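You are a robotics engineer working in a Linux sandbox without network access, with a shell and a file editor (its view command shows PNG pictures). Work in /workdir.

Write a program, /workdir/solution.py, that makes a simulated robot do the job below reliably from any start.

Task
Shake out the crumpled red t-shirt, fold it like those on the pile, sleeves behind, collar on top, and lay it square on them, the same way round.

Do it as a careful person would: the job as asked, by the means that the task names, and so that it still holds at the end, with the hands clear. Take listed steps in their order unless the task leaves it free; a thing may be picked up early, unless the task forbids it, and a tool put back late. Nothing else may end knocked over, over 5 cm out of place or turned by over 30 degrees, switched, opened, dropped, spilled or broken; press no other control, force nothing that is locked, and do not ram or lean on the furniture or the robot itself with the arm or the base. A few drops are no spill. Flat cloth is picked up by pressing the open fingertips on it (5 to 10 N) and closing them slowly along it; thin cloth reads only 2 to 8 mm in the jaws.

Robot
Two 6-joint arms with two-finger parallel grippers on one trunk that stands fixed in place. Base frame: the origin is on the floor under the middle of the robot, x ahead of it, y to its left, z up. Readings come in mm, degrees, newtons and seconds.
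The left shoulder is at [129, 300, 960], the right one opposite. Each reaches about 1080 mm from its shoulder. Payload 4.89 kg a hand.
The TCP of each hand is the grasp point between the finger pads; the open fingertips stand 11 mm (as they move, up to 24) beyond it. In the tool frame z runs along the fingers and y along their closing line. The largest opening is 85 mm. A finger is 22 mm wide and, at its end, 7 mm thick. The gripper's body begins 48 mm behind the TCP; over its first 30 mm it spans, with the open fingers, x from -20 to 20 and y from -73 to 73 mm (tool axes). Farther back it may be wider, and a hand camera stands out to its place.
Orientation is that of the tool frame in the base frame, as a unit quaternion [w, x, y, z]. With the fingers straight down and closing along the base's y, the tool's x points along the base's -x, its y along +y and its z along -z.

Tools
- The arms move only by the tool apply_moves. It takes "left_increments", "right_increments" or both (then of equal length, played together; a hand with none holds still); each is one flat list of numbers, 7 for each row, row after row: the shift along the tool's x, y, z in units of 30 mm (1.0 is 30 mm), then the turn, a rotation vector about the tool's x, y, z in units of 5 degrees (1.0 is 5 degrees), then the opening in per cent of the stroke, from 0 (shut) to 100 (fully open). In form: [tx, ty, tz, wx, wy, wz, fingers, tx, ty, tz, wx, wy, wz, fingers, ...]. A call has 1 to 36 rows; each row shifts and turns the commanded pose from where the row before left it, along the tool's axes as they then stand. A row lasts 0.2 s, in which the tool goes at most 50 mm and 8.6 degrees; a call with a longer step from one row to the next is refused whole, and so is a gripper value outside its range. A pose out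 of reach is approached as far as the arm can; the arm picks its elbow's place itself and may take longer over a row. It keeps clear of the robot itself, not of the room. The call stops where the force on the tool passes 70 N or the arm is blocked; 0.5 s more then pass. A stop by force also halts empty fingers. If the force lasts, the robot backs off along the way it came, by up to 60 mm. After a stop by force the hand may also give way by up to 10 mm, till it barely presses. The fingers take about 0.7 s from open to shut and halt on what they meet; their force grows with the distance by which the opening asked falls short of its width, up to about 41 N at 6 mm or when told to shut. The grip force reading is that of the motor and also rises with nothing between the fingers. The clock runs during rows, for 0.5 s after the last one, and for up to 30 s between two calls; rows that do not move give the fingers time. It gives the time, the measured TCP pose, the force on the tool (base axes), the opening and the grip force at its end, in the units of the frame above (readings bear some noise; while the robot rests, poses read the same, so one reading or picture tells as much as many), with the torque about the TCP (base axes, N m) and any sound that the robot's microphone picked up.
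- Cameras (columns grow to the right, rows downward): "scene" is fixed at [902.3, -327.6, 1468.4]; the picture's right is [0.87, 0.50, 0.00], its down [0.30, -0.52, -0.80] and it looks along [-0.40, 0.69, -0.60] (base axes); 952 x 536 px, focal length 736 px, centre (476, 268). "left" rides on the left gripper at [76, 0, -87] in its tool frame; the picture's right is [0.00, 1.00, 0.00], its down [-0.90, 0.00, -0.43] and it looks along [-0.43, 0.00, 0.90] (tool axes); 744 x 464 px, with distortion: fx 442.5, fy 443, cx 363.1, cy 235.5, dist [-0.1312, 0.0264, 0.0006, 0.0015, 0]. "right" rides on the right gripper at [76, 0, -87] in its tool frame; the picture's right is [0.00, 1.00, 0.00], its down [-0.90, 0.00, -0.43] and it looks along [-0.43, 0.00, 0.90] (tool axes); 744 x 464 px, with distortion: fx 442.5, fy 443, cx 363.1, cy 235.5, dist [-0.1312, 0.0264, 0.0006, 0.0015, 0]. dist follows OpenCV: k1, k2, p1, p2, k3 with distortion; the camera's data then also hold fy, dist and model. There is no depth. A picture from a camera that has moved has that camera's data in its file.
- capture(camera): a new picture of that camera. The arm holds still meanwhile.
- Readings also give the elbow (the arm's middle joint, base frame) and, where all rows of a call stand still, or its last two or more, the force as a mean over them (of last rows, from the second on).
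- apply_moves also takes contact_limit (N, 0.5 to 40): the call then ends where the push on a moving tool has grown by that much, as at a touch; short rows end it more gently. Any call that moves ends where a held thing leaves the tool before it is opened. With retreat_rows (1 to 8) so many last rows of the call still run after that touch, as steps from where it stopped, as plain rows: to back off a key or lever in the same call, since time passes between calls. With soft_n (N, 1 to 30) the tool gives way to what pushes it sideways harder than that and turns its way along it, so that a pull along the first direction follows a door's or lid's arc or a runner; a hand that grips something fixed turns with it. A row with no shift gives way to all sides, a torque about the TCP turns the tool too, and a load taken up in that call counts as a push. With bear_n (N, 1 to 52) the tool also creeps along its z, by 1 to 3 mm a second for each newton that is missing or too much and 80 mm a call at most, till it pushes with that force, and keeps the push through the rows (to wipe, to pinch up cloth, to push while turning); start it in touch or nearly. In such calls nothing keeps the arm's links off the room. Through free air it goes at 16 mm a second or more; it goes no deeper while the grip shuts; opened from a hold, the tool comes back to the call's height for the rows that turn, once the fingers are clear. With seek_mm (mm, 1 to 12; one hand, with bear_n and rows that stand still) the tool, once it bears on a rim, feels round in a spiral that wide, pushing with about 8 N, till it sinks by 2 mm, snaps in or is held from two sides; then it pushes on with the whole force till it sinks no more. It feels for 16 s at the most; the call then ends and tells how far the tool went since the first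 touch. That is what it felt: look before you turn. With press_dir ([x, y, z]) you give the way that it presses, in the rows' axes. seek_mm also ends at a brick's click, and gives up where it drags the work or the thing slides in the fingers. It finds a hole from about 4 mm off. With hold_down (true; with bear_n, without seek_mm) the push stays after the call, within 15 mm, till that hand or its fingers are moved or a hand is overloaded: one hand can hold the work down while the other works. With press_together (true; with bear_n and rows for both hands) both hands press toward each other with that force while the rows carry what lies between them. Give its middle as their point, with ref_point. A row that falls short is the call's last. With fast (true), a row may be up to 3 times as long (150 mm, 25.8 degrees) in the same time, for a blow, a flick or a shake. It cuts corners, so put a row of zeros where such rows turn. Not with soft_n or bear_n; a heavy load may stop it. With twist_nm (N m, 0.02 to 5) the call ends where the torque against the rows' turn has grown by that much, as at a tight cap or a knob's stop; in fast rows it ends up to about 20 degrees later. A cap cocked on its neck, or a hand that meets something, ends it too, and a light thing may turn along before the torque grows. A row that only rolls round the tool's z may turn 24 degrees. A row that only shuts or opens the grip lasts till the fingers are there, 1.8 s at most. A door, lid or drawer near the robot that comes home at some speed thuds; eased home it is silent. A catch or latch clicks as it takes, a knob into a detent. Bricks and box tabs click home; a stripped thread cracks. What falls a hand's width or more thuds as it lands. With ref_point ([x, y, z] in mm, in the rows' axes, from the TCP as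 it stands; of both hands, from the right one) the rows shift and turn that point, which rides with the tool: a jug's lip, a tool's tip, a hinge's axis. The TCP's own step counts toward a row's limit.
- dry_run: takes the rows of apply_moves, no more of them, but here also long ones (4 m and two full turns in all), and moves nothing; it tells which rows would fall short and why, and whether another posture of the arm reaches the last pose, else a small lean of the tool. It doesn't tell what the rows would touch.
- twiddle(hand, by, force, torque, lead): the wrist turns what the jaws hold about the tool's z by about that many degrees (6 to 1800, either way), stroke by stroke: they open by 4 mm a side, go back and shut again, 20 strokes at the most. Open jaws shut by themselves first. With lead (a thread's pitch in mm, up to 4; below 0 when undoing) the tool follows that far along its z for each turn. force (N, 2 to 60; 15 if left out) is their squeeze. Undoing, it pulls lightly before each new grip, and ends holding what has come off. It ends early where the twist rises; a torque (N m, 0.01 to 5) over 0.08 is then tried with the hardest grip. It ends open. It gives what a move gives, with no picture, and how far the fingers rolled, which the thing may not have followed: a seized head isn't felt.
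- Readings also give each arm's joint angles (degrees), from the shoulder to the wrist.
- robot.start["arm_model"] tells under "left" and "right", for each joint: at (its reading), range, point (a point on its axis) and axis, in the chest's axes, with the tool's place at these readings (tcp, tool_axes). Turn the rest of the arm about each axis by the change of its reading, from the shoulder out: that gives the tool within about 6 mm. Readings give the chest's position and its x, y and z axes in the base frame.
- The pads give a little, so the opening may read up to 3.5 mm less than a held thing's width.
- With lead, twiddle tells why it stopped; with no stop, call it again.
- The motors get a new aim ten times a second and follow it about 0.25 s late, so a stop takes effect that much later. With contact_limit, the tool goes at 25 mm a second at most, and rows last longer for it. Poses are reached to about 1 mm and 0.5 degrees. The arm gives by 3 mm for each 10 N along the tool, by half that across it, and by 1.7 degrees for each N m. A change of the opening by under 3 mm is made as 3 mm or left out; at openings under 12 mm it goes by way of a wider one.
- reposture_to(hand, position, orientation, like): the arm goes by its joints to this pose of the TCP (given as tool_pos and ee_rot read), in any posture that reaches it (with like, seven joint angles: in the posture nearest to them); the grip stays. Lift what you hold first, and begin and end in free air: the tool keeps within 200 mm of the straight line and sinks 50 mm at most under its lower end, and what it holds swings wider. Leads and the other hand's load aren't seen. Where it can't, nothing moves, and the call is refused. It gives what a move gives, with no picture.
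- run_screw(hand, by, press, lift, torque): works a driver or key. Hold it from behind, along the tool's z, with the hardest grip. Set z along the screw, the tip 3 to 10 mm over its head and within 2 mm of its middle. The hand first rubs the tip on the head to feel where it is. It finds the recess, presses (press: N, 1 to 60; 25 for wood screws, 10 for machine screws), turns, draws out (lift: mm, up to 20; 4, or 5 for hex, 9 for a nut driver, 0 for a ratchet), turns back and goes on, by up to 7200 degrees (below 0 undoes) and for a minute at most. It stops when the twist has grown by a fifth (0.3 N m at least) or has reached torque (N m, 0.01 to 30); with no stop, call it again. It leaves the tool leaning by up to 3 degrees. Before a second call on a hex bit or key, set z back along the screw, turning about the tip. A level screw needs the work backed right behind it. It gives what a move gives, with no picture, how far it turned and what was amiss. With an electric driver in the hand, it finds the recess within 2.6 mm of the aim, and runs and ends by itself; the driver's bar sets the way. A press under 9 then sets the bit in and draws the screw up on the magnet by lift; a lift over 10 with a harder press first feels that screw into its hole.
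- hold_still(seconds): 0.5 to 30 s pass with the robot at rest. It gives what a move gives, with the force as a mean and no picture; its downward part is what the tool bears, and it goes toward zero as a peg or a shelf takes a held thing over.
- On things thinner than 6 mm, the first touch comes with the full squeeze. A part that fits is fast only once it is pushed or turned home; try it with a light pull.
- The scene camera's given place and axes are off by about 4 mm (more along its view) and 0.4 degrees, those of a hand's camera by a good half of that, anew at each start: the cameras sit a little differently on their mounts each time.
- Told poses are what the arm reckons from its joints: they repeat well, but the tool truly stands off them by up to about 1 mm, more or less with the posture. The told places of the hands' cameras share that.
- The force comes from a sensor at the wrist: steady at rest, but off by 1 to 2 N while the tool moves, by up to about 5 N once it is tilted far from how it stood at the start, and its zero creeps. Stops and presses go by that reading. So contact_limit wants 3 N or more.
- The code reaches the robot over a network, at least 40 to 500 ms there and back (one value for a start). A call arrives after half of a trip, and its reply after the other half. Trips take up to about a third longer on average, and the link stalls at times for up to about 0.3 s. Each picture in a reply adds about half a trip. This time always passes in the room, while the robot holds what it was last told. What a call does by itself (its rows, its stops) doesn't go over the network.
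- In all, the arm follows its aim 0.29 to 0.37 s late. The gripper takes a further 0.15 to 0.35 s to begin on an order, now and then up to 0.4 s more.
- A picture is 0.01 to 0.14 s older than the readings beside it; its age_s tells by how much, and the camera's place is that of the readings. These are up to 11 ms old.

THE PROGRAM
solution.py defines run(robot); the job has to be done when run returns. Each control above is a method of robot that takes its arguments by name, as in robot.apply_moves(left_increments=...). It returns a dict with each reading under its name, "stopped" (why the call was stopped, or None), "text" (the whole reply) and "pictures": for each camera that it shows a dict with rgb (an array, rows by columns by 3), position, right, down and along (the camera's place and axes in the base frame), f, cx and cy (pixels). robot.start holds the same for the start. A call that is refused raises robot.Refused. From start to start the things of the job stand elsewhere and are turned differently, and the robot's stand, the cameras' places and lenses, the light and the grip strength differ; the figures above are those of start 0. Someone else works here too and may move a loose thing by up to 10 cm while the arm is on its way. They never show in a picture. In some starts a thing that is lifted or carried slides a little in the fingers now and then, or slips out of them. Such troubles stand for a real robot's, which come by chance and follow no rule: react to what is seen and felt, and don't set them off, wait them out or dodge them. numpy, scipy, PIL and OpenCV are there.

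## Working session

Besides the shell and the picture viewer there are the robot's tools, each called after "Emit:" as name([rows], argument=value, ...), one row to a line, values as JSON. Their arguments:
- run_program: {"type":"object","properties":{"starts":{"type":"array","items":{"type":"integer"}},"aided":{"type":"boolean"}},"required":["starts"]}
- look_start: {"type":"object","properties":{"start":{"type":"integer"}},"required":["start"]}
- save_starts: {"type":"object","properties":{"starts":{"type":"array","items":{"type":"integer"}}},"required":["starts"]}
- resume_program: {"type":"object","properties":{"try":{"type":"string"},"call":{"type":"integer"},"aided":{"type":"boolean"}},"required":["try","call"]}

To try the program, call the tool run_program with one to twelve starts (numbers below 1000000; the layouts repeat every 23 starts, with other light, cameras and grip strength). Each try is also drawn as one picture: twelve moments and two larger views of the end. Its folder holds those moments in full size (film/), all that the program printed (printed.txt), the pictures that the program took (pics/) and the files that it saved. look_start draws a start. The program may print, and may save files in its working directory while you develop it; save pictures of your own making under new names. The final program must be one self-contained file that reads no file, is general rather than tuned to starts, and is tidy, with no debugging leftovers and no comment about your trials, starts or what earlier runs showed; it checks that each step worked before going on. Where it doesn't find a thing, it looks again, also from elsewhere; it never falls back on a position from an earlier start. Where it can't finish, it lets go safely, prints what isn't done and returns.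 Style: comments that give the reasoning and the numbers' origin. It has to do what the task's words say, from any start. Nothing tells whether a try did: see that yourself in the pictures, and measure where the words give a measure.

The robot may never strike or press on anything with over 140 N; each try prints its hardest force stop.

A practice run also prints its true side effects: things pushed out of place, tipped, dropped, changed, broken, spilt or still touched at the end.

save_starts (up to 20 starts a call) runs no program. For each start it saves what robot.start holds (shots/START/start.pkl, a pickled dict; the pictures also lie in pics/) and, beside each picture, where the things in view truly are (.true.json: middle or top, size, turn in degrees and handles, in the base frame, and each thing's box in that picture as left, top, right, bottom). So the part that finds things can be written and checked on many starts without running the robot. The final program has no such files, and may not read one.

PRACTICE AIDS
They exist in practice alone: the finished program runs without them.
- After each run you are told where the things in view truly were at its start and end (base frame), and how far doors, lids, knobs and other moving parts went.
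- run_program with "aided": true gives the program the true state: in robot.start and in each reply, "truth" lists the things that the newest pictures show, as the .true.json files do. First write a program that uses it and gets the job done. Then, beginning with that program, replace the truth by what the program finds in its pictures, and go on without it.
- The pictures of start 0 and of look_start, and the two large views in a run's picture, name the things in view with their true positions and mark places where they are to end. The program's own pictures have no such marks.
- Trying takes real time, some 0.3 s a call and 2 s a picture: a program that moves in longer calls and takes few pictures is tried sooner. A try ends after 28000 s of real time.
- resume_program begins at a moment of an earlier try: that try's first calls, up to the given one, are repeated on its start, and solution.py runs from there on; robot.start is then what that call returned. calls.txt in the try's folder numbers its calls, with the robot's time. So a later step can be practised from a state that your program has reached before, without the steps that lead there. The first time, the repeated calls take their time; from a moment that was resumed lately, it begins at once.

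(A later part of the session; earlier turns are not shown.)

View /workdir/out/m0.png

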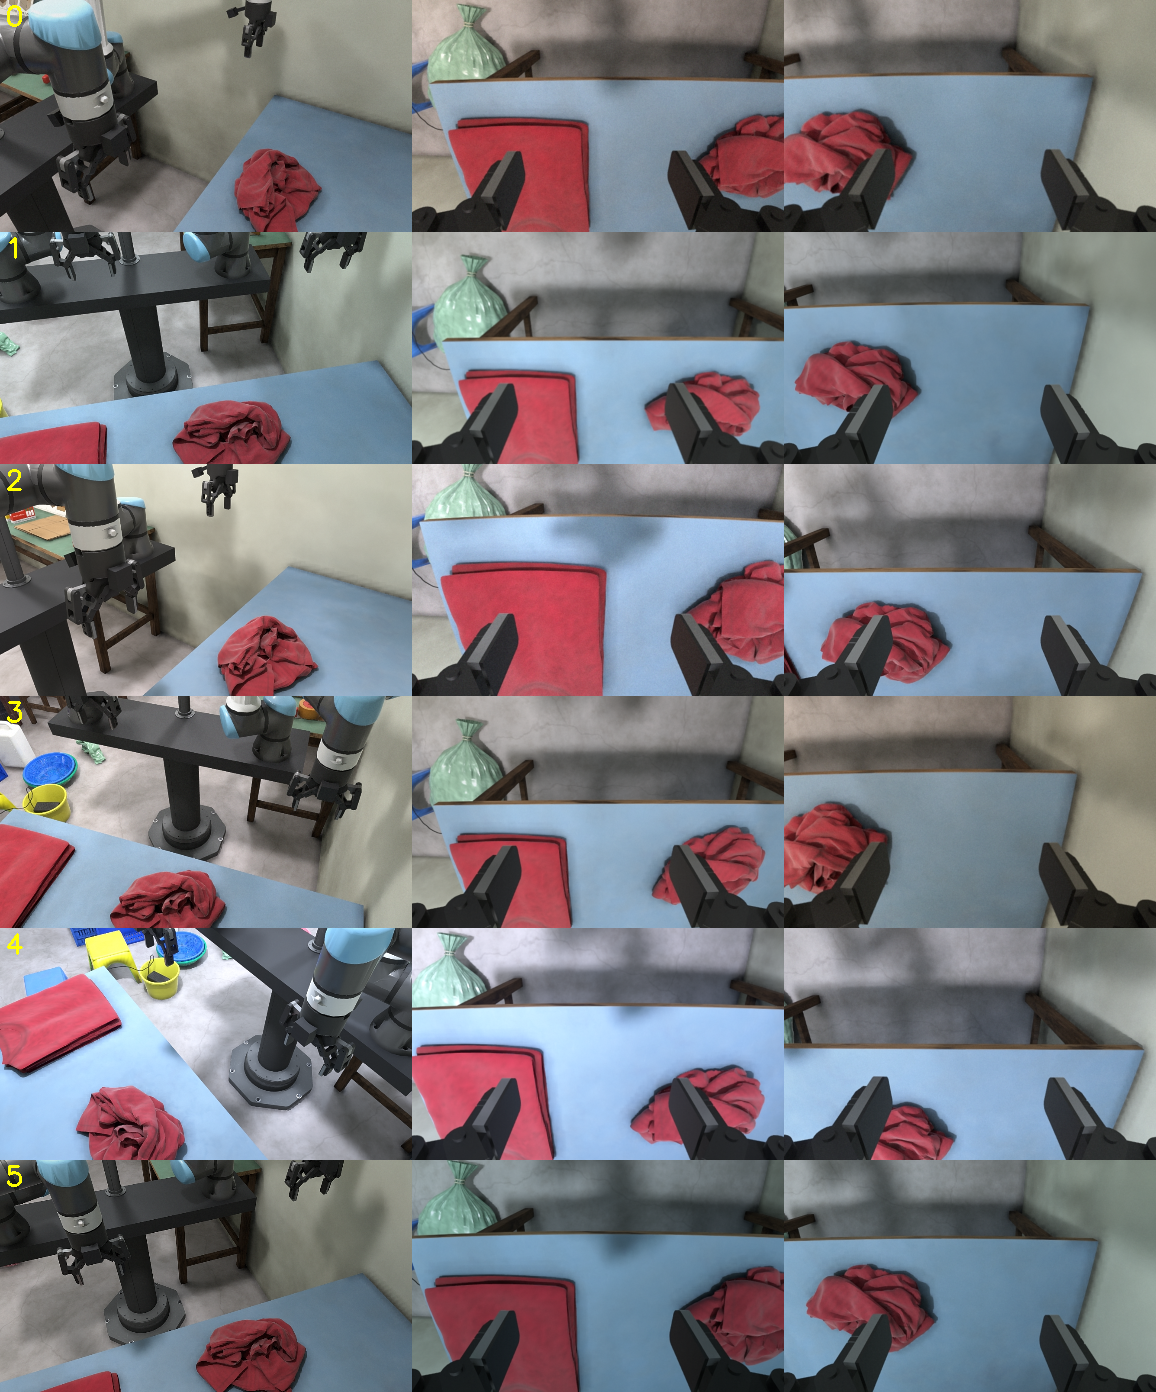

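View /workdir/out/m1.png

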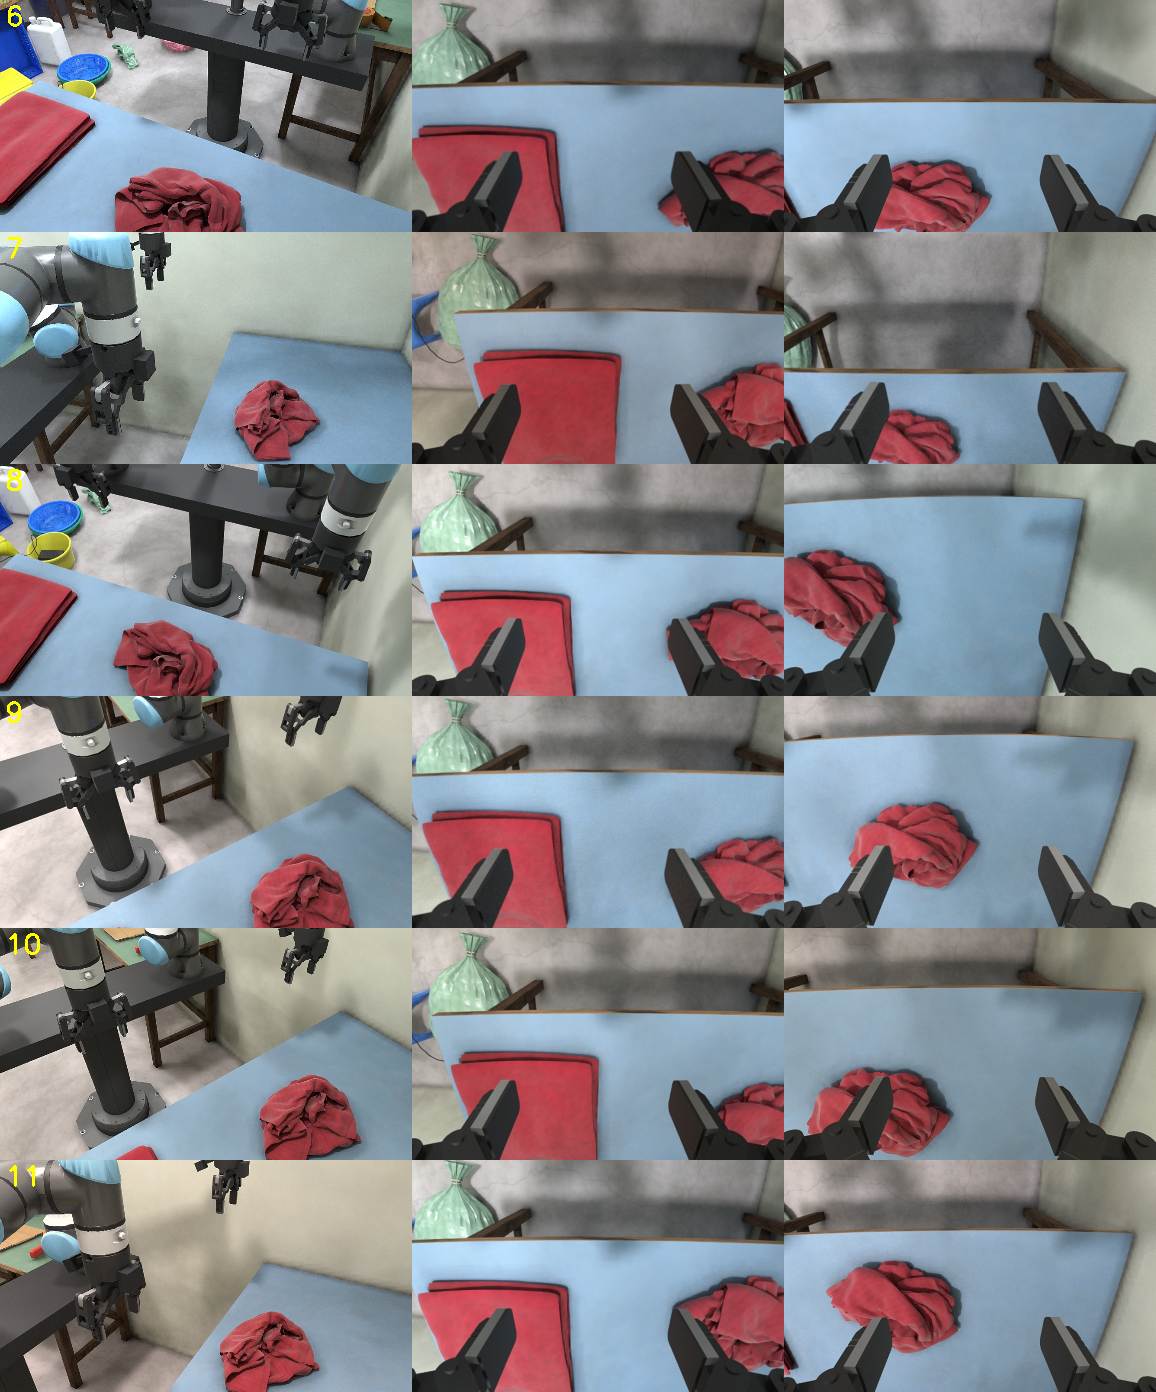

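View /workdir/out/m2.png

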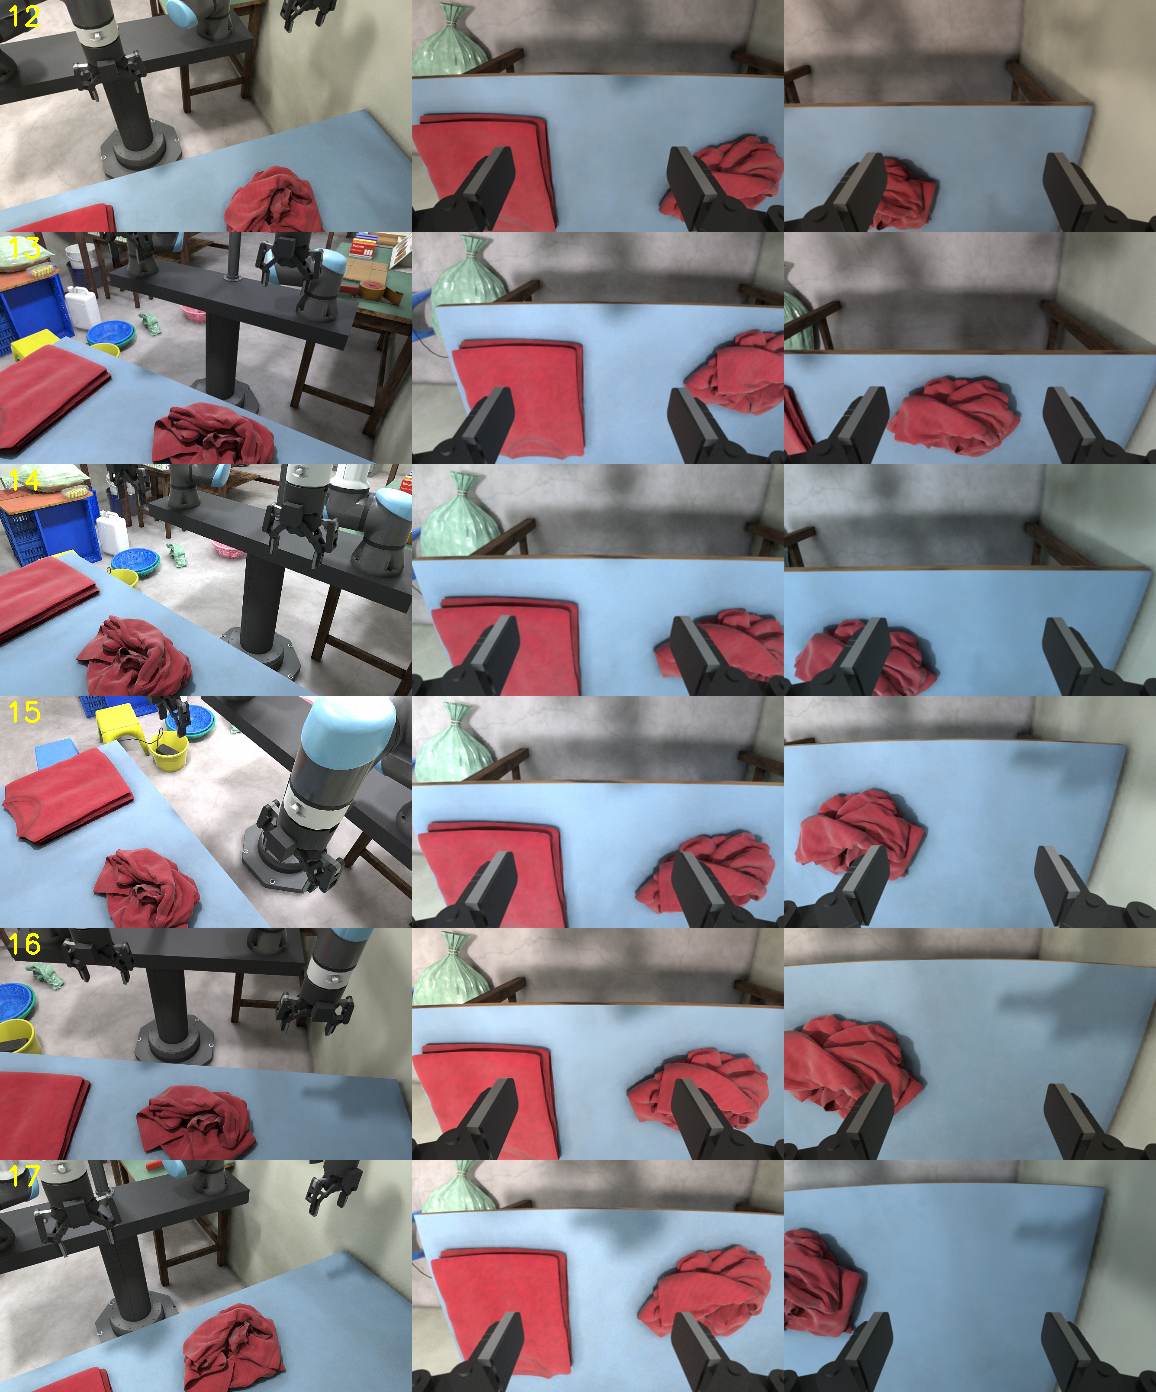

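View /workdir/out/m3.png

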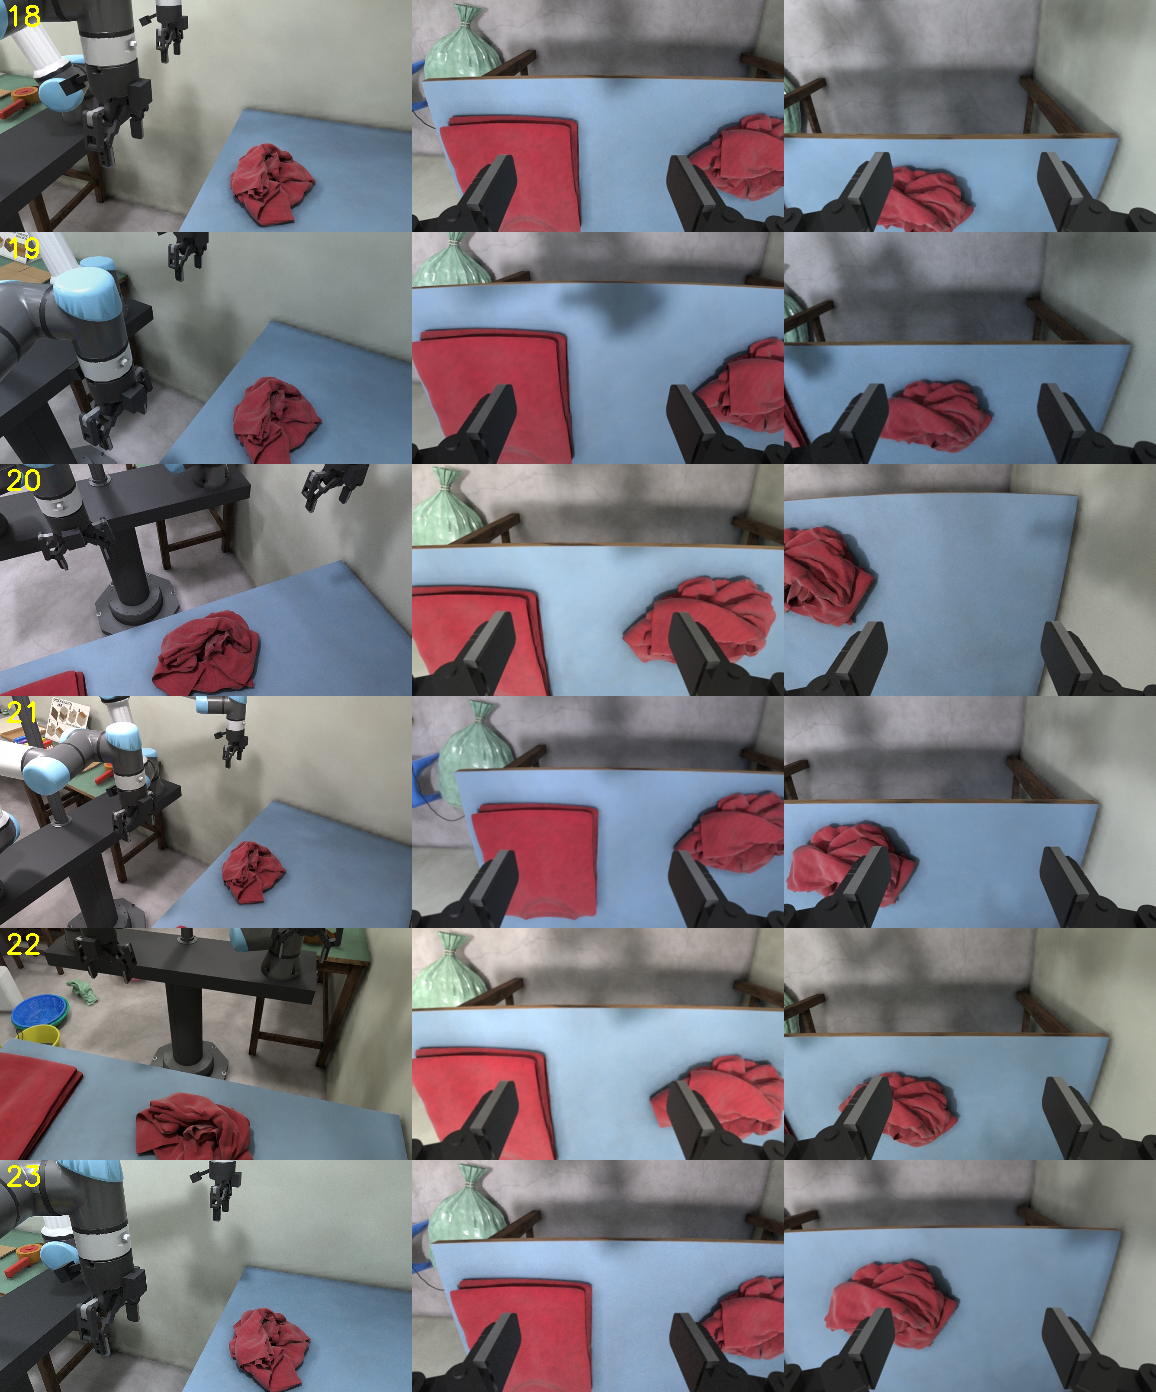

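```bash
cd /workdir; cat > dev/m1.py <<'E'
import pickle, json, numpy as np, cv2
for i in range(23):
    t=json.load(open(f'shots/{i}/pics/000_right.true.json'))['things']
    t+=json.load(open(f'shots/{i}/pics/000_left.true.json'))['things']
    th=[a for a in t if a['name']=='red t-shirt'][0]
    p=[a for a in t if a['name']!='red t-shirt']
    c=np.array(th['centre']); oc=np.array(th['own_corners'])-c
    d=oc[1]-oc[3]
    print(i,c,np.round(np.degrees(np.arctan2(d[1],d[0]))),np.round(np.linalg.norm(oc,axis=1)),p[0]['centre'],p[0]['yaw'], c-p[0]['centre'])
E
python3 dev/m1.py
cat > solution.py <<'E'
import numpy as np, time, pickle
from scipy.spatial.transform import Rotation as Rot
def run(robot):
    s=robot.start
    print([a for a in dir(robot) if not a.startswith('_')])
    t=time.time()
    r=robot.apply_moves(left_increments=[0,0,-1,0,0,0,100]*10,right_increments=[0,0,-1,0,0,0,100]*10)
    print(time.time()-t, r.keys(), list(r['pictures'].keys()) if 'pictures' in r else None); print(r['text'])
    t=time.time()
    r=robot.apply_moves(left_increments=[-1,0,0,0,0,0,100]*6,right_increments=[-1,0,0,0,0,0,100]*6)
    print(time.time()-t); print(r['text'])
    for c in ('left','right','scene'):
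        t=time.time()
        r=robot.capture(camera=c)
        print(time.time()-t); print(r['text'], r.keys())
    t=time.time()
    r=robot.dry_run(left_increments=[-20,0,0,0,0,0,100])
    print(time.time()-t); print(r)
    t=time.time()
    r=robot.hold_still(seconds=2)
    print(time.time()-t); print(r)
E
```

```text
0 [758. 295. 774.] 45.0 [151. 143.  23. 122.] [851.0, -233.0, 769.0] -89.0 [-93. 528.   5.]Traceback (most recent call last):
  File "/workdir/dev/m1.py", line 9, in <module>
    print(i,c,np.round(np.degrees(np.arctan2(d[1],d[0]))),np.round(np.linalg.norm(oc,axis=1)),p[0]['centre'],p[0]['yaw'], c-p[0]['centre'])
                                                                                              ~^^^
IndexError: list index out of range
```

Emit:
run_program(starts=[0], aided=true)

```text
start 0: the program ran to its end; ended at 9 s after 7 calls; force stops 0; side effects: none; picture: runs/004_start0/film.png
truly, at the start (base frame, mm): red t-shirt middle [758.0, 295.0, 774.0], its own corners (two of the hem, then the upper outer ends) [[867.0, 195.0, 742.0], [879.0, 365.0, 742.0], [770.0, 276.0, 777.0], [700.0, 189.0, 789.0]], the middle of its top edge [769.0, 349.0, 802.0], 15% lying open; folded red t-shirt middle [851.0, -233.0, 769.0], turned -89.0 degrees; folded red t-shirt middle [857.0, -228.0, 749.0], turned -91.0 degrees
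truly, at the end (base frame, mm): red t-shirt middle [758.0, 295.0, 774.0], its own corners (two of the hem, then the upper outer ends) [[867.0, 195.0, 742.0], [879.0, 365.0, 742.0], [770.0, 276.0, 777.0], [700.0, 189.0, 789.0]], the middle of its top edge [769.0, 349.0, 802.0], 15% lying open
 is at the shoulder); short by 530.0 mm and 0.0 degrees; no clear posture reaches the last pose from here)', 'truth': [{'name': 'red t-shirt', 'centre': [758.0, 295.0, 774.0], 'corners': [[803.0, 130.0, 756.0], [885.0, 373.0, 750.0], [756.0, 443.0, 758.0], [660.0, 265.0, 750.0]], 'top_z': 843.0, 'own_corners': [[867.0, 195.0, 742.0], [879.0, 365.0, 742.0], [770.0, 276.0, 777.0], [700.0, 189.0, 789.0]], 'lies_open': 0.15, 'neck': [769.0, 349.0, 802.0]}], 'pictures': {}}
3.2248451709747314
{'stopped': None, 'text': 't: 9.2\nleft_tool_pos: [624.9, 554.9, 1335.8]\nleft_ee_rot: [0.0, 0.001, 1.0, 0.0]\nleft_contact_force: [-0.2, -0.1, 0.4]\nleft_mean force: [-0.18, 0.17, 0.5]\nleft_wrist_torque: [0.01, -0.02, 0.0]\nleft_width: 85.2\nleft_grasp_force: 0.1\nleft_joint angles: [-26.7, 18.9, 0.0, 37.6, 56.6, 90.0, -26.9]\nleft_elbow: [186.1, 476.1, 1362.0]\nright_tool_pos: [599.8, -77.9, 1345.6]\nright_ee_rot: [0.003, 0.0, 1.0, 0.001]\nright_contact_force: [-0.3, -0.1, 0.2]\nright_mean force: [-0.06, -0.24, 0.09]\nright_wrist_torque: [0.02, -0.03, -0.01]\nright_width: 85.2\nright_grasp_force: 0.1\nright_joint angles: [20.3, 39.3, 0.0, 1.3, 40.8, 90.0, 20.2]\nright_elbow: [309.9, -320.0, 1289.0]\nchest position: [0.0, -0.0, 959.9]\nchest axes: [[1.0, 0.0, 0.0], [0.0, 1.0, 0.0], [0.0, 0.0, 1.0]]', 't': 9.2, 'left_tool_pos': [624.9, 554.9, 1335.8], 'left_ee_rot': [0.0, 0.001, 1.0, 0.0], 'left_contact_force': [-0.2, -0.1, 0.4], 'left_mean force': [-0.18, 0.17, 0.5], 'left_wrist_torque': [0.01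, -0.02, 0.0], 'left_width': 85.2, 'left_grasp_force': 0.1, 'left_joint angles': [-26.7, 18.9, 0.0, 37.6, 56.6, 90.0, -26.9], 'left_elbow': [186.1, 476.1, 1362.0], 'right_tool_pos': [599.8, -77.9, 1345.6], 'right_ee_rot': [0.003, 0.0, 1.0, 0.001], 'right_contact_force': [-0.3, -0.1, 0.2], 'right_mean force': [-0.06, -0.24, 0.09], 'right_wrist_torque': [0.02, -0.03, -0.01], 'right_width': 85.2, 'right_grasp_force': 0.1, 'right_joint angles': [20.3, 39.3, 0.0, 1.3, 40.8, 90.0, 20.2], 'right_elbow': [309.9, -320.0, 1289.0], 'chest position': [0.0, -0.0, 959.9], 'chest axes': [[1.0, 0.0, 0.0], [0.0, 1.0, 0.0], [0.0, 0.0, 1.0]], 'truth': [{'name': 'red t-shirt', 'centre': [758.0, 295.0, 774.0], 'corners': [[803.0, 130.0, 756.0], [885.0, 373.0, 750.0], [756.0, 443.0, 758.0], [660.0, 265.0, 750.0]], 'top_z': 843.0, 'own_corners': [[867.0, 195.0, 742.0], [879.0, 365.0, 742.0], [770.0, 276.0, 777.0], [700.0, 189.0, 789.0]], 'lies_open': 0.15, 'neck': [769.0, 349.0, 802.0]}], 'pictures': {}}
```

```bash
cd /workdir; ls -R runs/004_start0 | head -50; cut -c1-700 runs/004_start0/printed.txt | grep -v -E "torque|grasp_force|width|chest|elbow" | head -80; cat runs/004_start0/calls.txt | cut -c1-200
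```

```text
runs/004_start0:
calls.txt
film
film.png
pics
printed.txt
solution.py

runs/004_start0/film:
00_0s.png
01_0s.png
02_5s.png
03_5s.png
04_5s.png
05_5s.png
06_6s.png
07_6s.png
08_6s.png
09_6s.png
10_9s.png
11_9s.png

runs/004_start0/pics:
000_left.json
000_left.png
000_right.json
000_right.png
000_scene.json
000_scene.png
003_left.json
003_left.png
004_right.json
004_right.png
006_scene.json
006_scene.png
['Refused', 'start']
t: 2.9
left_tool_pos: [564.9, 555.2, 1336.0]
left_ee_rot: [0.0, 0.001, 1.0, 0.001]
left_contact_force: [0.3, 0.4, 0.4]
left_joint angles: [-29.8, 9.0, 0.0, 50.6, 59.7, 90.1, -29.9]
right_tool_pos: [553.6, -77.4, 1346.4]
right_ee_rot: [0.002, 0.0, 1.0, 0.0]
right_contact_force: [0.0, -0.1, -0.2]
right_joint angles: [21.9, 24.4, 0.0, 27.6, 52.2, 90.1, 21.9]
left joints allow a turn about the tool's z of: [140.0, -200.0]
right joints allow a turn about the tool's z of: [150.0, -190.0]
2.134434938430786
t: 4.4
left_tool_pos: [625.4, 554.7, 1335.8]
left_ee_rot: [-0.001, 0.001, 1.0, 0.001]
left_contact_force: [-0.3, 0.0, 0.4]
left_joint angles: [-26.7, 19.0, 0.0, 37.5, 56.5, 90.1, -26.8]
right_tool_pos: [600.0, -77.9, 1345.3]
right_ee_rot: [0.003, 0.0, 1.0, 0.001]
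right_contact_force: [0.2, -0.3, 0.4]
right_joint angles: [20.3, 39.2, 0.0, 1.3, 40.9, 90.0, 20.3]
right hand out of reach, approached as far as the arm can: row 2 (row 2: joint 3 at its end (1 is at the shoulder); short by 15.0 mm and 0.0 degrees)
left joints allow a turn about the tool's z of: [140.0, -200.0]
right joints allow a turn about the tool's z of: [150.0, -190.0]
1.582345724105835
taken dict_keys(['stopped', 'text', 'taken', 'truth', 'pictures'])
1.6918773651123047
taken dict_keys(['stopped', 'text', 'taken', 'truth', 'pictures'])
1.5226123332977295
taken dict_keys(['stopped', 'text', 'taken', 'truth', 'pictures'])
0.9624404907226562
{'stopped': None, 'text': 'left hand would fall short: row 1 (row 1: joint 3 at its end (1 is at the shoulder); short by 530.0 mm and 0.0 degrees; no clear posture reaches the last pose from here)', 'left hand would fall short': 'row 1 (row 1: joint 3 at its end (1 is at the shoulder); short by 530.0 mm and 0.0 degrees; no clear posture reaches the last pose from here)', 'truth': [{'name': 'red t-shirt', 'centre': [758.0, 295.0, 774.0], 'corners': [[803.0, 130.0, 756.0], [885.0, 373.0, 750.0], [756.0, 443.0, 758.0], [660.0, 265.0, 750.0]], 'top_z': 843.0, 'own_corners': [[867.0, 195.0, 742.0], [879.0, 365.0, 742.0], [770.0, 276.0, 777.0], [700.0, 189.0, 789.0]], 'lies_open': 0.15, 'neck': [7
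3.2248451709747314
1 2.9 s apply_moves
2 4.4 s apply_moves
3 4.8 s capture
4 5.3 s capture
5 5.8 s capture
6 6.4 s dry_run
7 9.2 s hold_still
```

View /workdir/runs/004_start0/film.png

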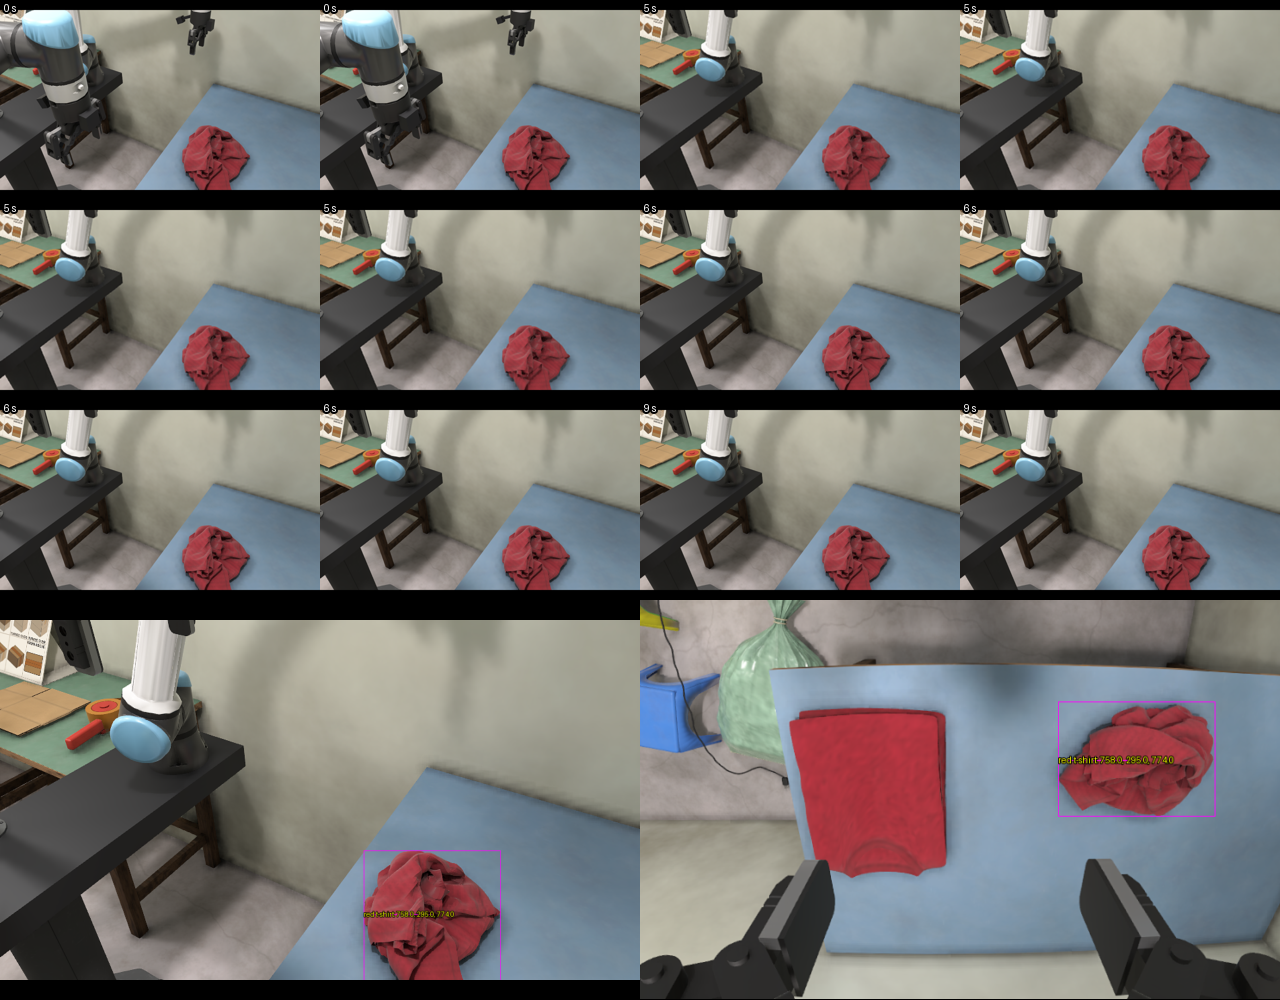

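View /workdir/runs/004_start0/pics/003_left.png

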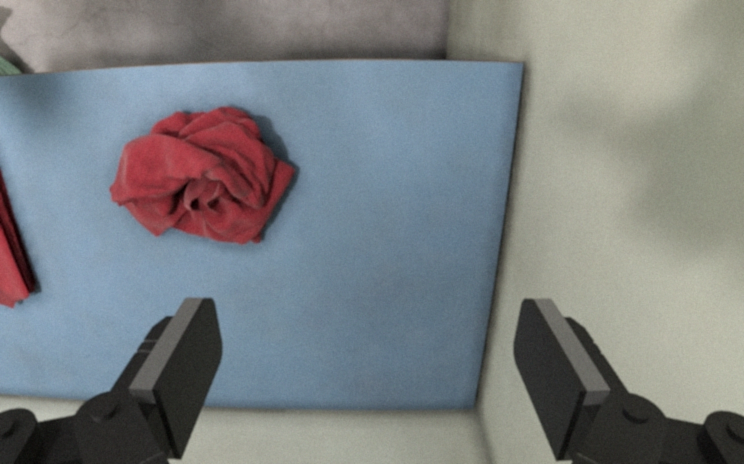

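View /workdir/runs/004_start0/pics/004_right.png

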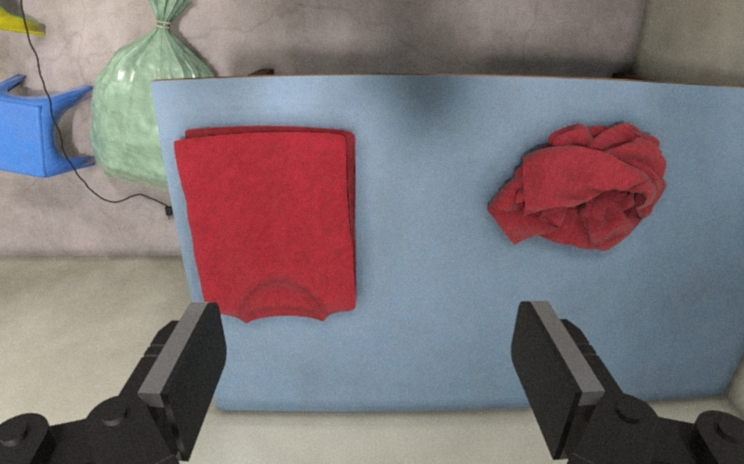

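```bash
cd /workdir; cat > dev/m1.py <<'E'
import pickle, json, numpy as np, cv2
for i in range(23):
    t=json.load(open(f'shots/{i}/pics/000_right.true.json'))['things']
    t+=json.load(open(f'shots/{i}/pics/000_left.true.json'))['things']
    th=[a for a in t if a['name']=='red t-shirt'][0]
    p=[a for a in t if a['name']!='red t-shirt']
    c=np.array(th['centre']); oc=np.array(th['own_corners'])-c
    d=oc[1]-oc[3]
    print(i,c,np.round(np.degrees(np.arctan2(d[1],d[0]))),np.round(np.linalg.norm(oc,axis=1)),(p[0]['centre'],p[0]['yaw'], c-p[0]['centre']) if p else None)
E
python3 dev/m1.py; cat runs/004_start0/pics/003_left.json runs/004_start0/pics/004_right.json
```

```text
0 [758. 295. 774.] 45.0 [151. 143.  23. 122.] ([851.0, -233.0, 769.0], -89.0, array([-93., 528.,   5.]))
1 [773. 256. 774.] 29.0 [152. 144.  23. 121.] None
2 [759. 219. 774.] 35.0 [152. 143.  23. 122.] ([851.0, -233.0, 769.0], -89.0, array([-92., 452.,   5.]))
3 [760. 278. 774.] 61.0 [151. 144.  23. 121.] None
4 [819. 208. 774.] 46.0 [151. 144.  23. 122.] None
5 [799. 234. 774.] 27.0 [151. 144.  23. 121.] ([901.0, -283.0, 769.0], -89.0, array([-102.,  517.,    5.]))
6 [822. 235. 774.] 43.0 [151. 144.  22. 121.] ([851.0, -283.0, 769.0], -89.0, array([-29., 518.,   5.]))
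7 [799. 338. 774.] 21.0 [151. 145.  23. 121.] ([851.0, -133.0, 769.0], -89.0, array([-52., 471.,   5.]))
8 [789. 181. 774.] 17.0 [151. 145.  22. 121.] ([851.0, -333.0, 769.0], -89.0, array([-62., 514.,   5.]))
9 [832. 321. 774.] 43.0 [151. 144.  22. 121.] None
10 [843. 295. 774.] 38.0 [151. 143.  23. 122.] ([851.0, -233.0, 769.0], -89.0, array([ -8., 528.,   5.]))
11 [757. 326. 774.] 15.0 [151. 144.  23. 122.] ([851.0, -182.0, 769.0], -89.0, array([-94., 508.,   5.]))
12 [828. 308. 774.] 61.0 [152. 144.  23. 122.] None
13 [740. 361. 774.] 40.0 [151. 144.  23. 121.] None
14 [794. 136. 774.] 27.0 [151. 144.  23. 121.] ([851.0, -333.0, 769.0], -89.0, array([-57., 469.,   5.]))
15 [790. 128. 774.] 49.0 [152. 144.  22. 121.] None
16 [777. 234. 774.] 29.0 [151. 143.  22. 121.] None
17 [764. 123. 774.] 51.0 [151. 143.  23. 122.] ([851.0, -333.0, 769.0], -89.0, array([-87., 456.,   5.]))
18 [762. 312. 774.] 33.0 [151. 143.  23. 121.] ([851.0, -233.0, 769.0], -89.0, array([-89., 545.,   5.]))
19 [779. 316. 774.] 40.0 [152. 144.  23. 121.] ([851.0, -233.0, 769.0], -89.0, array([-72., 549.,   5.]))
20 [743. 140. 774.] 40.0 [151. 144.  23. 121.] None
21 [733. 260. 774.] 46.0 [152. 144.  23. 122.] None
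22 [785. 291. 774.] 28.0 [151. 144.  23. 122.] None
{"position": [549.4, 555.1, 1424.0], "right": [0.0008, 1.0, 0.002], "down": [0.9029, -0.0016, 0.4298], "along": [0.4298, 0.0015, -0.9029], "f": 442.5, "cx": 363.1, "cy": 235.5, "fy": 443.0, "dist": [-0.1312, 0.0264, 0.0006, 0.0015, 0], "model": "radial", "age_s": 0.03}{"position": [524.0, -78.7, 1432.5], "right": [-0.0018, 1.0, 0.0033], "down": [0.9004, 0.0001, 0.4351], "along": [0.4351, 0.0038, -0.9004], "f": 442.5, "cx": 363.1, "cy": 235.5, "fy": 443.0, "dist": [-0.1312, 0.0264, 0.0006, 0.0015, 0], "model": "radial", "age_s": 0.043}
```

```bash
cd /workdir; cat > dev/geo.py <<'E'
import numpy as np, cv2, json, pickle
def load(path):
    p=json.load(open(path.replace('.png','.json')))
    for k in ('position','right','down','along','dist'):
        if k in p: p[k]=np.array(p[k],float)
    p['rgb']=cv2.imread(path)[:,:,::-1].copy()
    return p
def project(p,P):
    P=np.asarray(P,float)
    d=P-p['position']
    z=d@p['along']; zz=np.where(z>1e-3,z,1e-3)
    x=d@p['right']/zz; y=d@p['down']/zz
    ok=(z>1)
    if 'dist' in p:
        k1,k2,p1,p2,k3=p['dist']; r2=x*x+y*y
        ok&=r2<1.6
        s=1+k1*r2+k2*r2*r2+k3*r2**3
        x,y=x*s+2*p1*x*y+p2*(r2+2*x*x), y*s+p1*(r2+2*y*y)+2*p2*x*y
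    u=p['cx']+p['f']*x; v=p['cy']+p.get('fy',p['f'])*y
    return np.stack([np.where(ok,u,-1e4),np.where(ok,v,-1e4)],-1)
def rays(p,uv):
    uv=np.asarray(uv,float); sh=uv.shape[:-1]
    K=np.array([[p['f'],0,p['cx']],[0,p.get('fy',p['f']),p['cy']],[0,0,1.]])
    n=cv2.undistortPointsIter(uv.reshape(-1,1,2),K,p.get('dist',np.zeros(5)),None,None,(3,30,1e-6)).reshape(*sh,2)
    d=n[...,:1]*p['right']+n[...,1:]*p['down']+p['along']
    return d/np.linalg.norm(d,axis=-1,keepdims=True)
def onplane(p,uv,z):
    d=rays(p,uv); t=(z-p['position'][2])/d[...,2]
    return p['position']+d*t[...,None]
def ortho(p,z,x0=1400,x1=450,y0=950,y1=-550,res=1.5):
    xs=np.arange(x0,x1,-res); ys=np.arange(y0,y1,-res)
    X,Y=np.meshgrid(xs,ys,indexing='ij')
    uv=project(p,np.stack([X,Y,np.full_like(X,z)],-1)).astype(np.float32)
    return cv2.remap(p['rgb'],uv[...,0],uv[...,1],cv2.INTER_LINEAR)
def grid(im,x0=1400,y0=950,res=1.5,step=100):
    im=np.ascontiguousarray(im)
    for x in range(0,2000,step):
        r=int((x0-x)/res)
        if 0<=r<im.shape[0]:
            im[r,::4]=(255,255,0); cv2.putText(im,str(x),(0,r-2),0,0.4,(255,255,0),1)
    for y in range(-1000,1500,step):
        c=int((y0-y)/res)
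        if 0<=c<im.shape[1]:
            im[::4,c]=(255,255,0); cv2.putText(im,str(y),(c+1,10),0,0.4,(255,255,0),1)
    return im
def save(n,im): cv2.imwrite(n,np.ascontiguousarray(im[:,:,::-1]))
E
cat > dev/m2.py <<'E'
import sys; sys.path.insert(0,'dev')
from geo import *
L=load('runs/004_start0/pics/003_left.png');R=load('runs/004_start0/pics/004_right.png')
a=ortho(L,738);b=ortho(R,738)
c=a.copy(); c[:,450:]=b[:,450:]
save('out/a.png',grid(c))
print(onplane(L,[[524,62],[476,408],[10,397],[10,75]],738), onplane(R,[[152,80],[215,410],[600,77]],738))
print(onplane(R,[[175,141],[345,135],[355,310],[325,321],[247,322],[283,277],[283,316]],779))
E
python3 dev/m2.py
```

```text
[[ 589.28739157  796.71733284  738.        ]
 [1292.68411836  801.9618076   738.        ]
 [1297.13950963 -282.27356337  738.        ]
 [ 589.46902008  -11.4068777   738.        ]] [[ 591.61083319 -404.44427381  738.        ]
 [1294.98392031 -408.6121647   738.        ]
 [ 584.979925    292.8753948   738.        ]]
[[ 679.47819021 -364.01263701  779.        ]
 [ 673.88450321 -103.21509455  779.        ]
 [ 987.90255508  -90.2349432   779.        ]
 [1012.42332944 -145.0422737   779.        ]
 [1016.24361122 -289.27123839  779.        ]
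 [ 919.32865258 -214.22073864  779.        ]
 [1001.84396044 -221.09484799  779.        ]]
```

View /workdir/out/a.png

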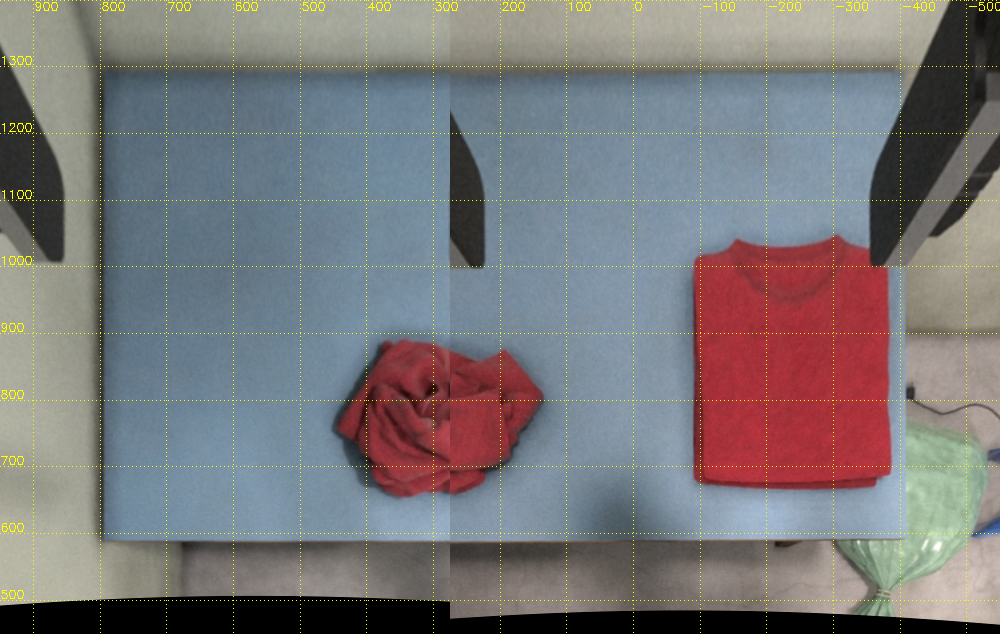

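```bash
cd /workdir; cat > dev/base.py <<'E'
import time
import numpy as np
import cv2
from scipy.spatial.transform import Rotation

HANDS = ("left", "right")
DOWN = np.diag([-1.0, 1.0, -1.0])
T0 = time.time()

def rot(axis, deg):
    return Rotation.from_euler(axis, deg, degrees=True).as_matrix()

def frame(az, tilt, roll):
    return rot("z", az) @ rot("y", -tilt) @ DOWN @ rot("z", roll)

def pose_of(R, hint):
    """(az, tilt, roll) near hint"""
    z = R[:, 2]
    tilt = np.degrees(np.arccos(np.clip(-z[2], -1, 1)))
    if tilt < 3:
        az = np.degrees(np.arctan2(-R[1, 0], -R[0, 0])) + hint[2]
        az = hint[0] + (az - hint[0] + 180) % 360 - 180
        return np.array([az, 0, hint[2]])
    az = np.degrees(np.arctan2(z[1], z[0]))
    M = frame(az, tilt, 0).T @ R
    roll = np.degrees(np.arctan2(M[1, 0], M[0, 0]))
    return np.array([hint[0] + (az - hint[0] + 180) % 360 - 180, tilt, hint[2] + (roll - hint[2] + 180) % 360 - 180])

def tip_reach(opening):
    # fingertips beyond the TCP
    w = np.asarray(opening) * 0.85 / 2
    return 24.0 - (np.sqrt(57.0**2 - 5.5**2*0) - np.sqrt(57.0**2 - (np.maximum(w - 6.0, 0))**2))

class Bot:
    def __init__(self, robot, hints=None, grips=None):
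        self.robot = robot
        self.r = robot.start
        self.pose = {}
        self.grip = {}
        self.cmd = {}
        for h in HANDS:
            R = self.measured(h)[1]
            self.pose[h] = np.r_[self.r[h + "_tool_pos"], pose_of(R, (hints or {}).get(h, (0, 0, 0)))]
            w = self.r[h + "_width"]
            self.grip[h] = 0.0 if w < 15 else min(100.0, w / 0.85)
            self.cmd[h] = self.measured(h)
        self.truth = self.r.get("truth")
        self.n = 0

    def measured(self, h):
        w, x, y, z = self.r[h + "_ee_rot"]
        return np.array(self.r[h + "_tool_pos"], float), Rotation.from_quat([x, y, z, w]).as_matrix()

    def note(self, r, tag=""):
        self.n += 1
        if "left_tool_pos" in r:
            self.r = r
            extra = [l for l in r["text"].split("\n") if not any(k in l for k in ("_pos", "_rot", "force", "torque", "width", "joint angles", "elbow", "chest", "allow a turn")) and not l.startswith("t:")]
            print(f"[{self.n} t={r['t']} real={time.time()-T0:.0f}] {tag}", *[f"{h[0].upper()} {r[h+'_tool_pos']} w={r[h+'_width']} F={r.get(h+'_mean force', r[h+'_contact_force'])}" for h in HANDS], r["stopped"] or "", *extra, flush=True)
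        if r.get("truth"):
            self.truth = r["truth"]
        return r

    def shirt(self):
        return [t for t in self.truth if t["name"] == "red t-shirt"][0]

    def play(self, tracks, tag="", **opts):
        """tracks: hand -> array of rows (x,y,z,az,tilt,roll,opening)"""
        n = max(len(t) for t in tracks.values())
        for a in range(0, n, 36):
            args = {}
            for h, t in tracks.items():
                t = np.vstack([t, np.repeat(t[-1:], n - len(t), 0)])[a:a + 36]
                p, R = self.cmd[h]
                rows = []
                for q in t:
                    R2 = frame(*q[3:6])
                    rows += [*(R.T @ (q[:3] - p) / 30), *(Rotation.from_matrix(R.T @ R2).as_rotvec(degrees=True) / 5), float(np.clip(q[6], 0, 100))]
                    p, R = q[:3], R2
                args[h + "_increments"] = [round(float(v), 5) for v in rows]
                self.pose[h], self.grip[h], self.cmd[h] = t[-1, :6].copy(), t[-1, 6], (p.copy(), R)
            r = self.note(self.robot.apply_moves(**args, **opts), tag)
            for h in tracks:
                p, R = self.measured(h)
                err = np.linalg.norm(p - self.cmd[h][0])
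                if err > 2: print("    off", h, np.round(p - self.cmd[h][0], 1))
                if r["stopped"] or err > 6 or "bear_n" in opts:
                    self.cmd[h] = (p, R)
                    self.pose[h] = np.r_[p, pose_of(R, self.pose[h][3:])]
            if r["stopped"]:
                break
        return r

    def track(self, ways, step=45.0, turn=8.0, rows=None):
        """ways: hand -> list of waypoints (6 or 7 numbers); all hands reach waypoint i together"""
        cur = {h: np.r_[self.pose[h], self.grip[h]] for h in ways}
        out = {h: [] for h in ways}
        for i in range(max(len(w) for w in ways.values())):
            nxt = {}
            n = 1
            for h, w in ways.items():
                q = np.array(w[min(i, len(w) - 1)], float)
                nxt[h] = np.r_[q, cur[h][len(q):]]
                d = nxt[h] - cur[h]
                Rs = [frame(*(cur[h] + d * s)[3:6]) for s in np.linspace(0, 1, 9)]
                ang = 8 * max(np.degrees(Rotation.from_matrix(a.T @ b).magnitude()) for a, b in zip(Rs, Rs[1:]))
                n = max(n, int(np.ceil(np.linalg.norm(d[:3]) / step)), int(np.ceil(ang / turn)))
            if rows: n = max(n, rows[i] if np.ndim(rows) else rows)
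            for h in ways:
                out[h] += [cur[h] + (nxt[h] - cur[h]) * (k + 1) / n for k in range(n)]
            cur = nxt
        return {h: np.array(t) for h, t in out.items()}

    def go(self, left=None, right=None, step=45.0, turn=8.0, rows=None, tag="", **opts):
        ways = {h: (w if np.ndim(w[0]) else [w]) for h, w in (("left", left), ("right", right)) if w is not None}
        if step > 49 or turn > 8.5:
            opts["fast"] = True
        return self.play(self.track(ways, step, turn, rows), tag, **opts)

    def look(self, cam):
        r = self.robot.capture(camera=cam)
        self.note(r)
        if self.truth and any(t["name"] == "red t-shirt" for t in r.get("truth") or []):
            s = self.shirt()
            print(f"   pic {self.n} {cam}: corners {s.get('own_corners')} neck {s.get('neck')} open {s.get('lies_open')}", {k: v for k, v in s.items() if k not in ('own_corners','neck','lies_open','name','corners','box')})
        return r["pictures"][cam]

    def wait(self, s):
        return self.note(self.robot.hold_still(seconds=s), "wait")
E
cat > dev/e1.py <<'E'
def run(robot):
    b = Bot(robot)
    oc = np.array(b.shirt()["own_corners"])
    # table touch with several openings
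    b.go(left=[700, 600, 800, 0, 0, 0, 100], step=100, turn=20)
    for op in (100, 60, 30, 0):
        b.go(left=[700, 600, 772, 0, 0, 0, op], rows=4)
        b.go(left=[700, 600, 740, 0, 0, 0, op], step=2, contact_limit=5, tag=f"touch {op}")
        b.wait(0.5)
    b.go(left=[700, 600, 900, 0, 0, 0, 100], step=100)
    b.go(left=[865, 358, 900, -10, 0, 0, 50], right=[850, 190, 900, 40, 30, 0, 50], step=90, turn=15)
    b.look("left"); b.look("right"); b.look("scene")
E
cat dev/base.py dev/e1.py > solution.py
```

```text
(no output)
```

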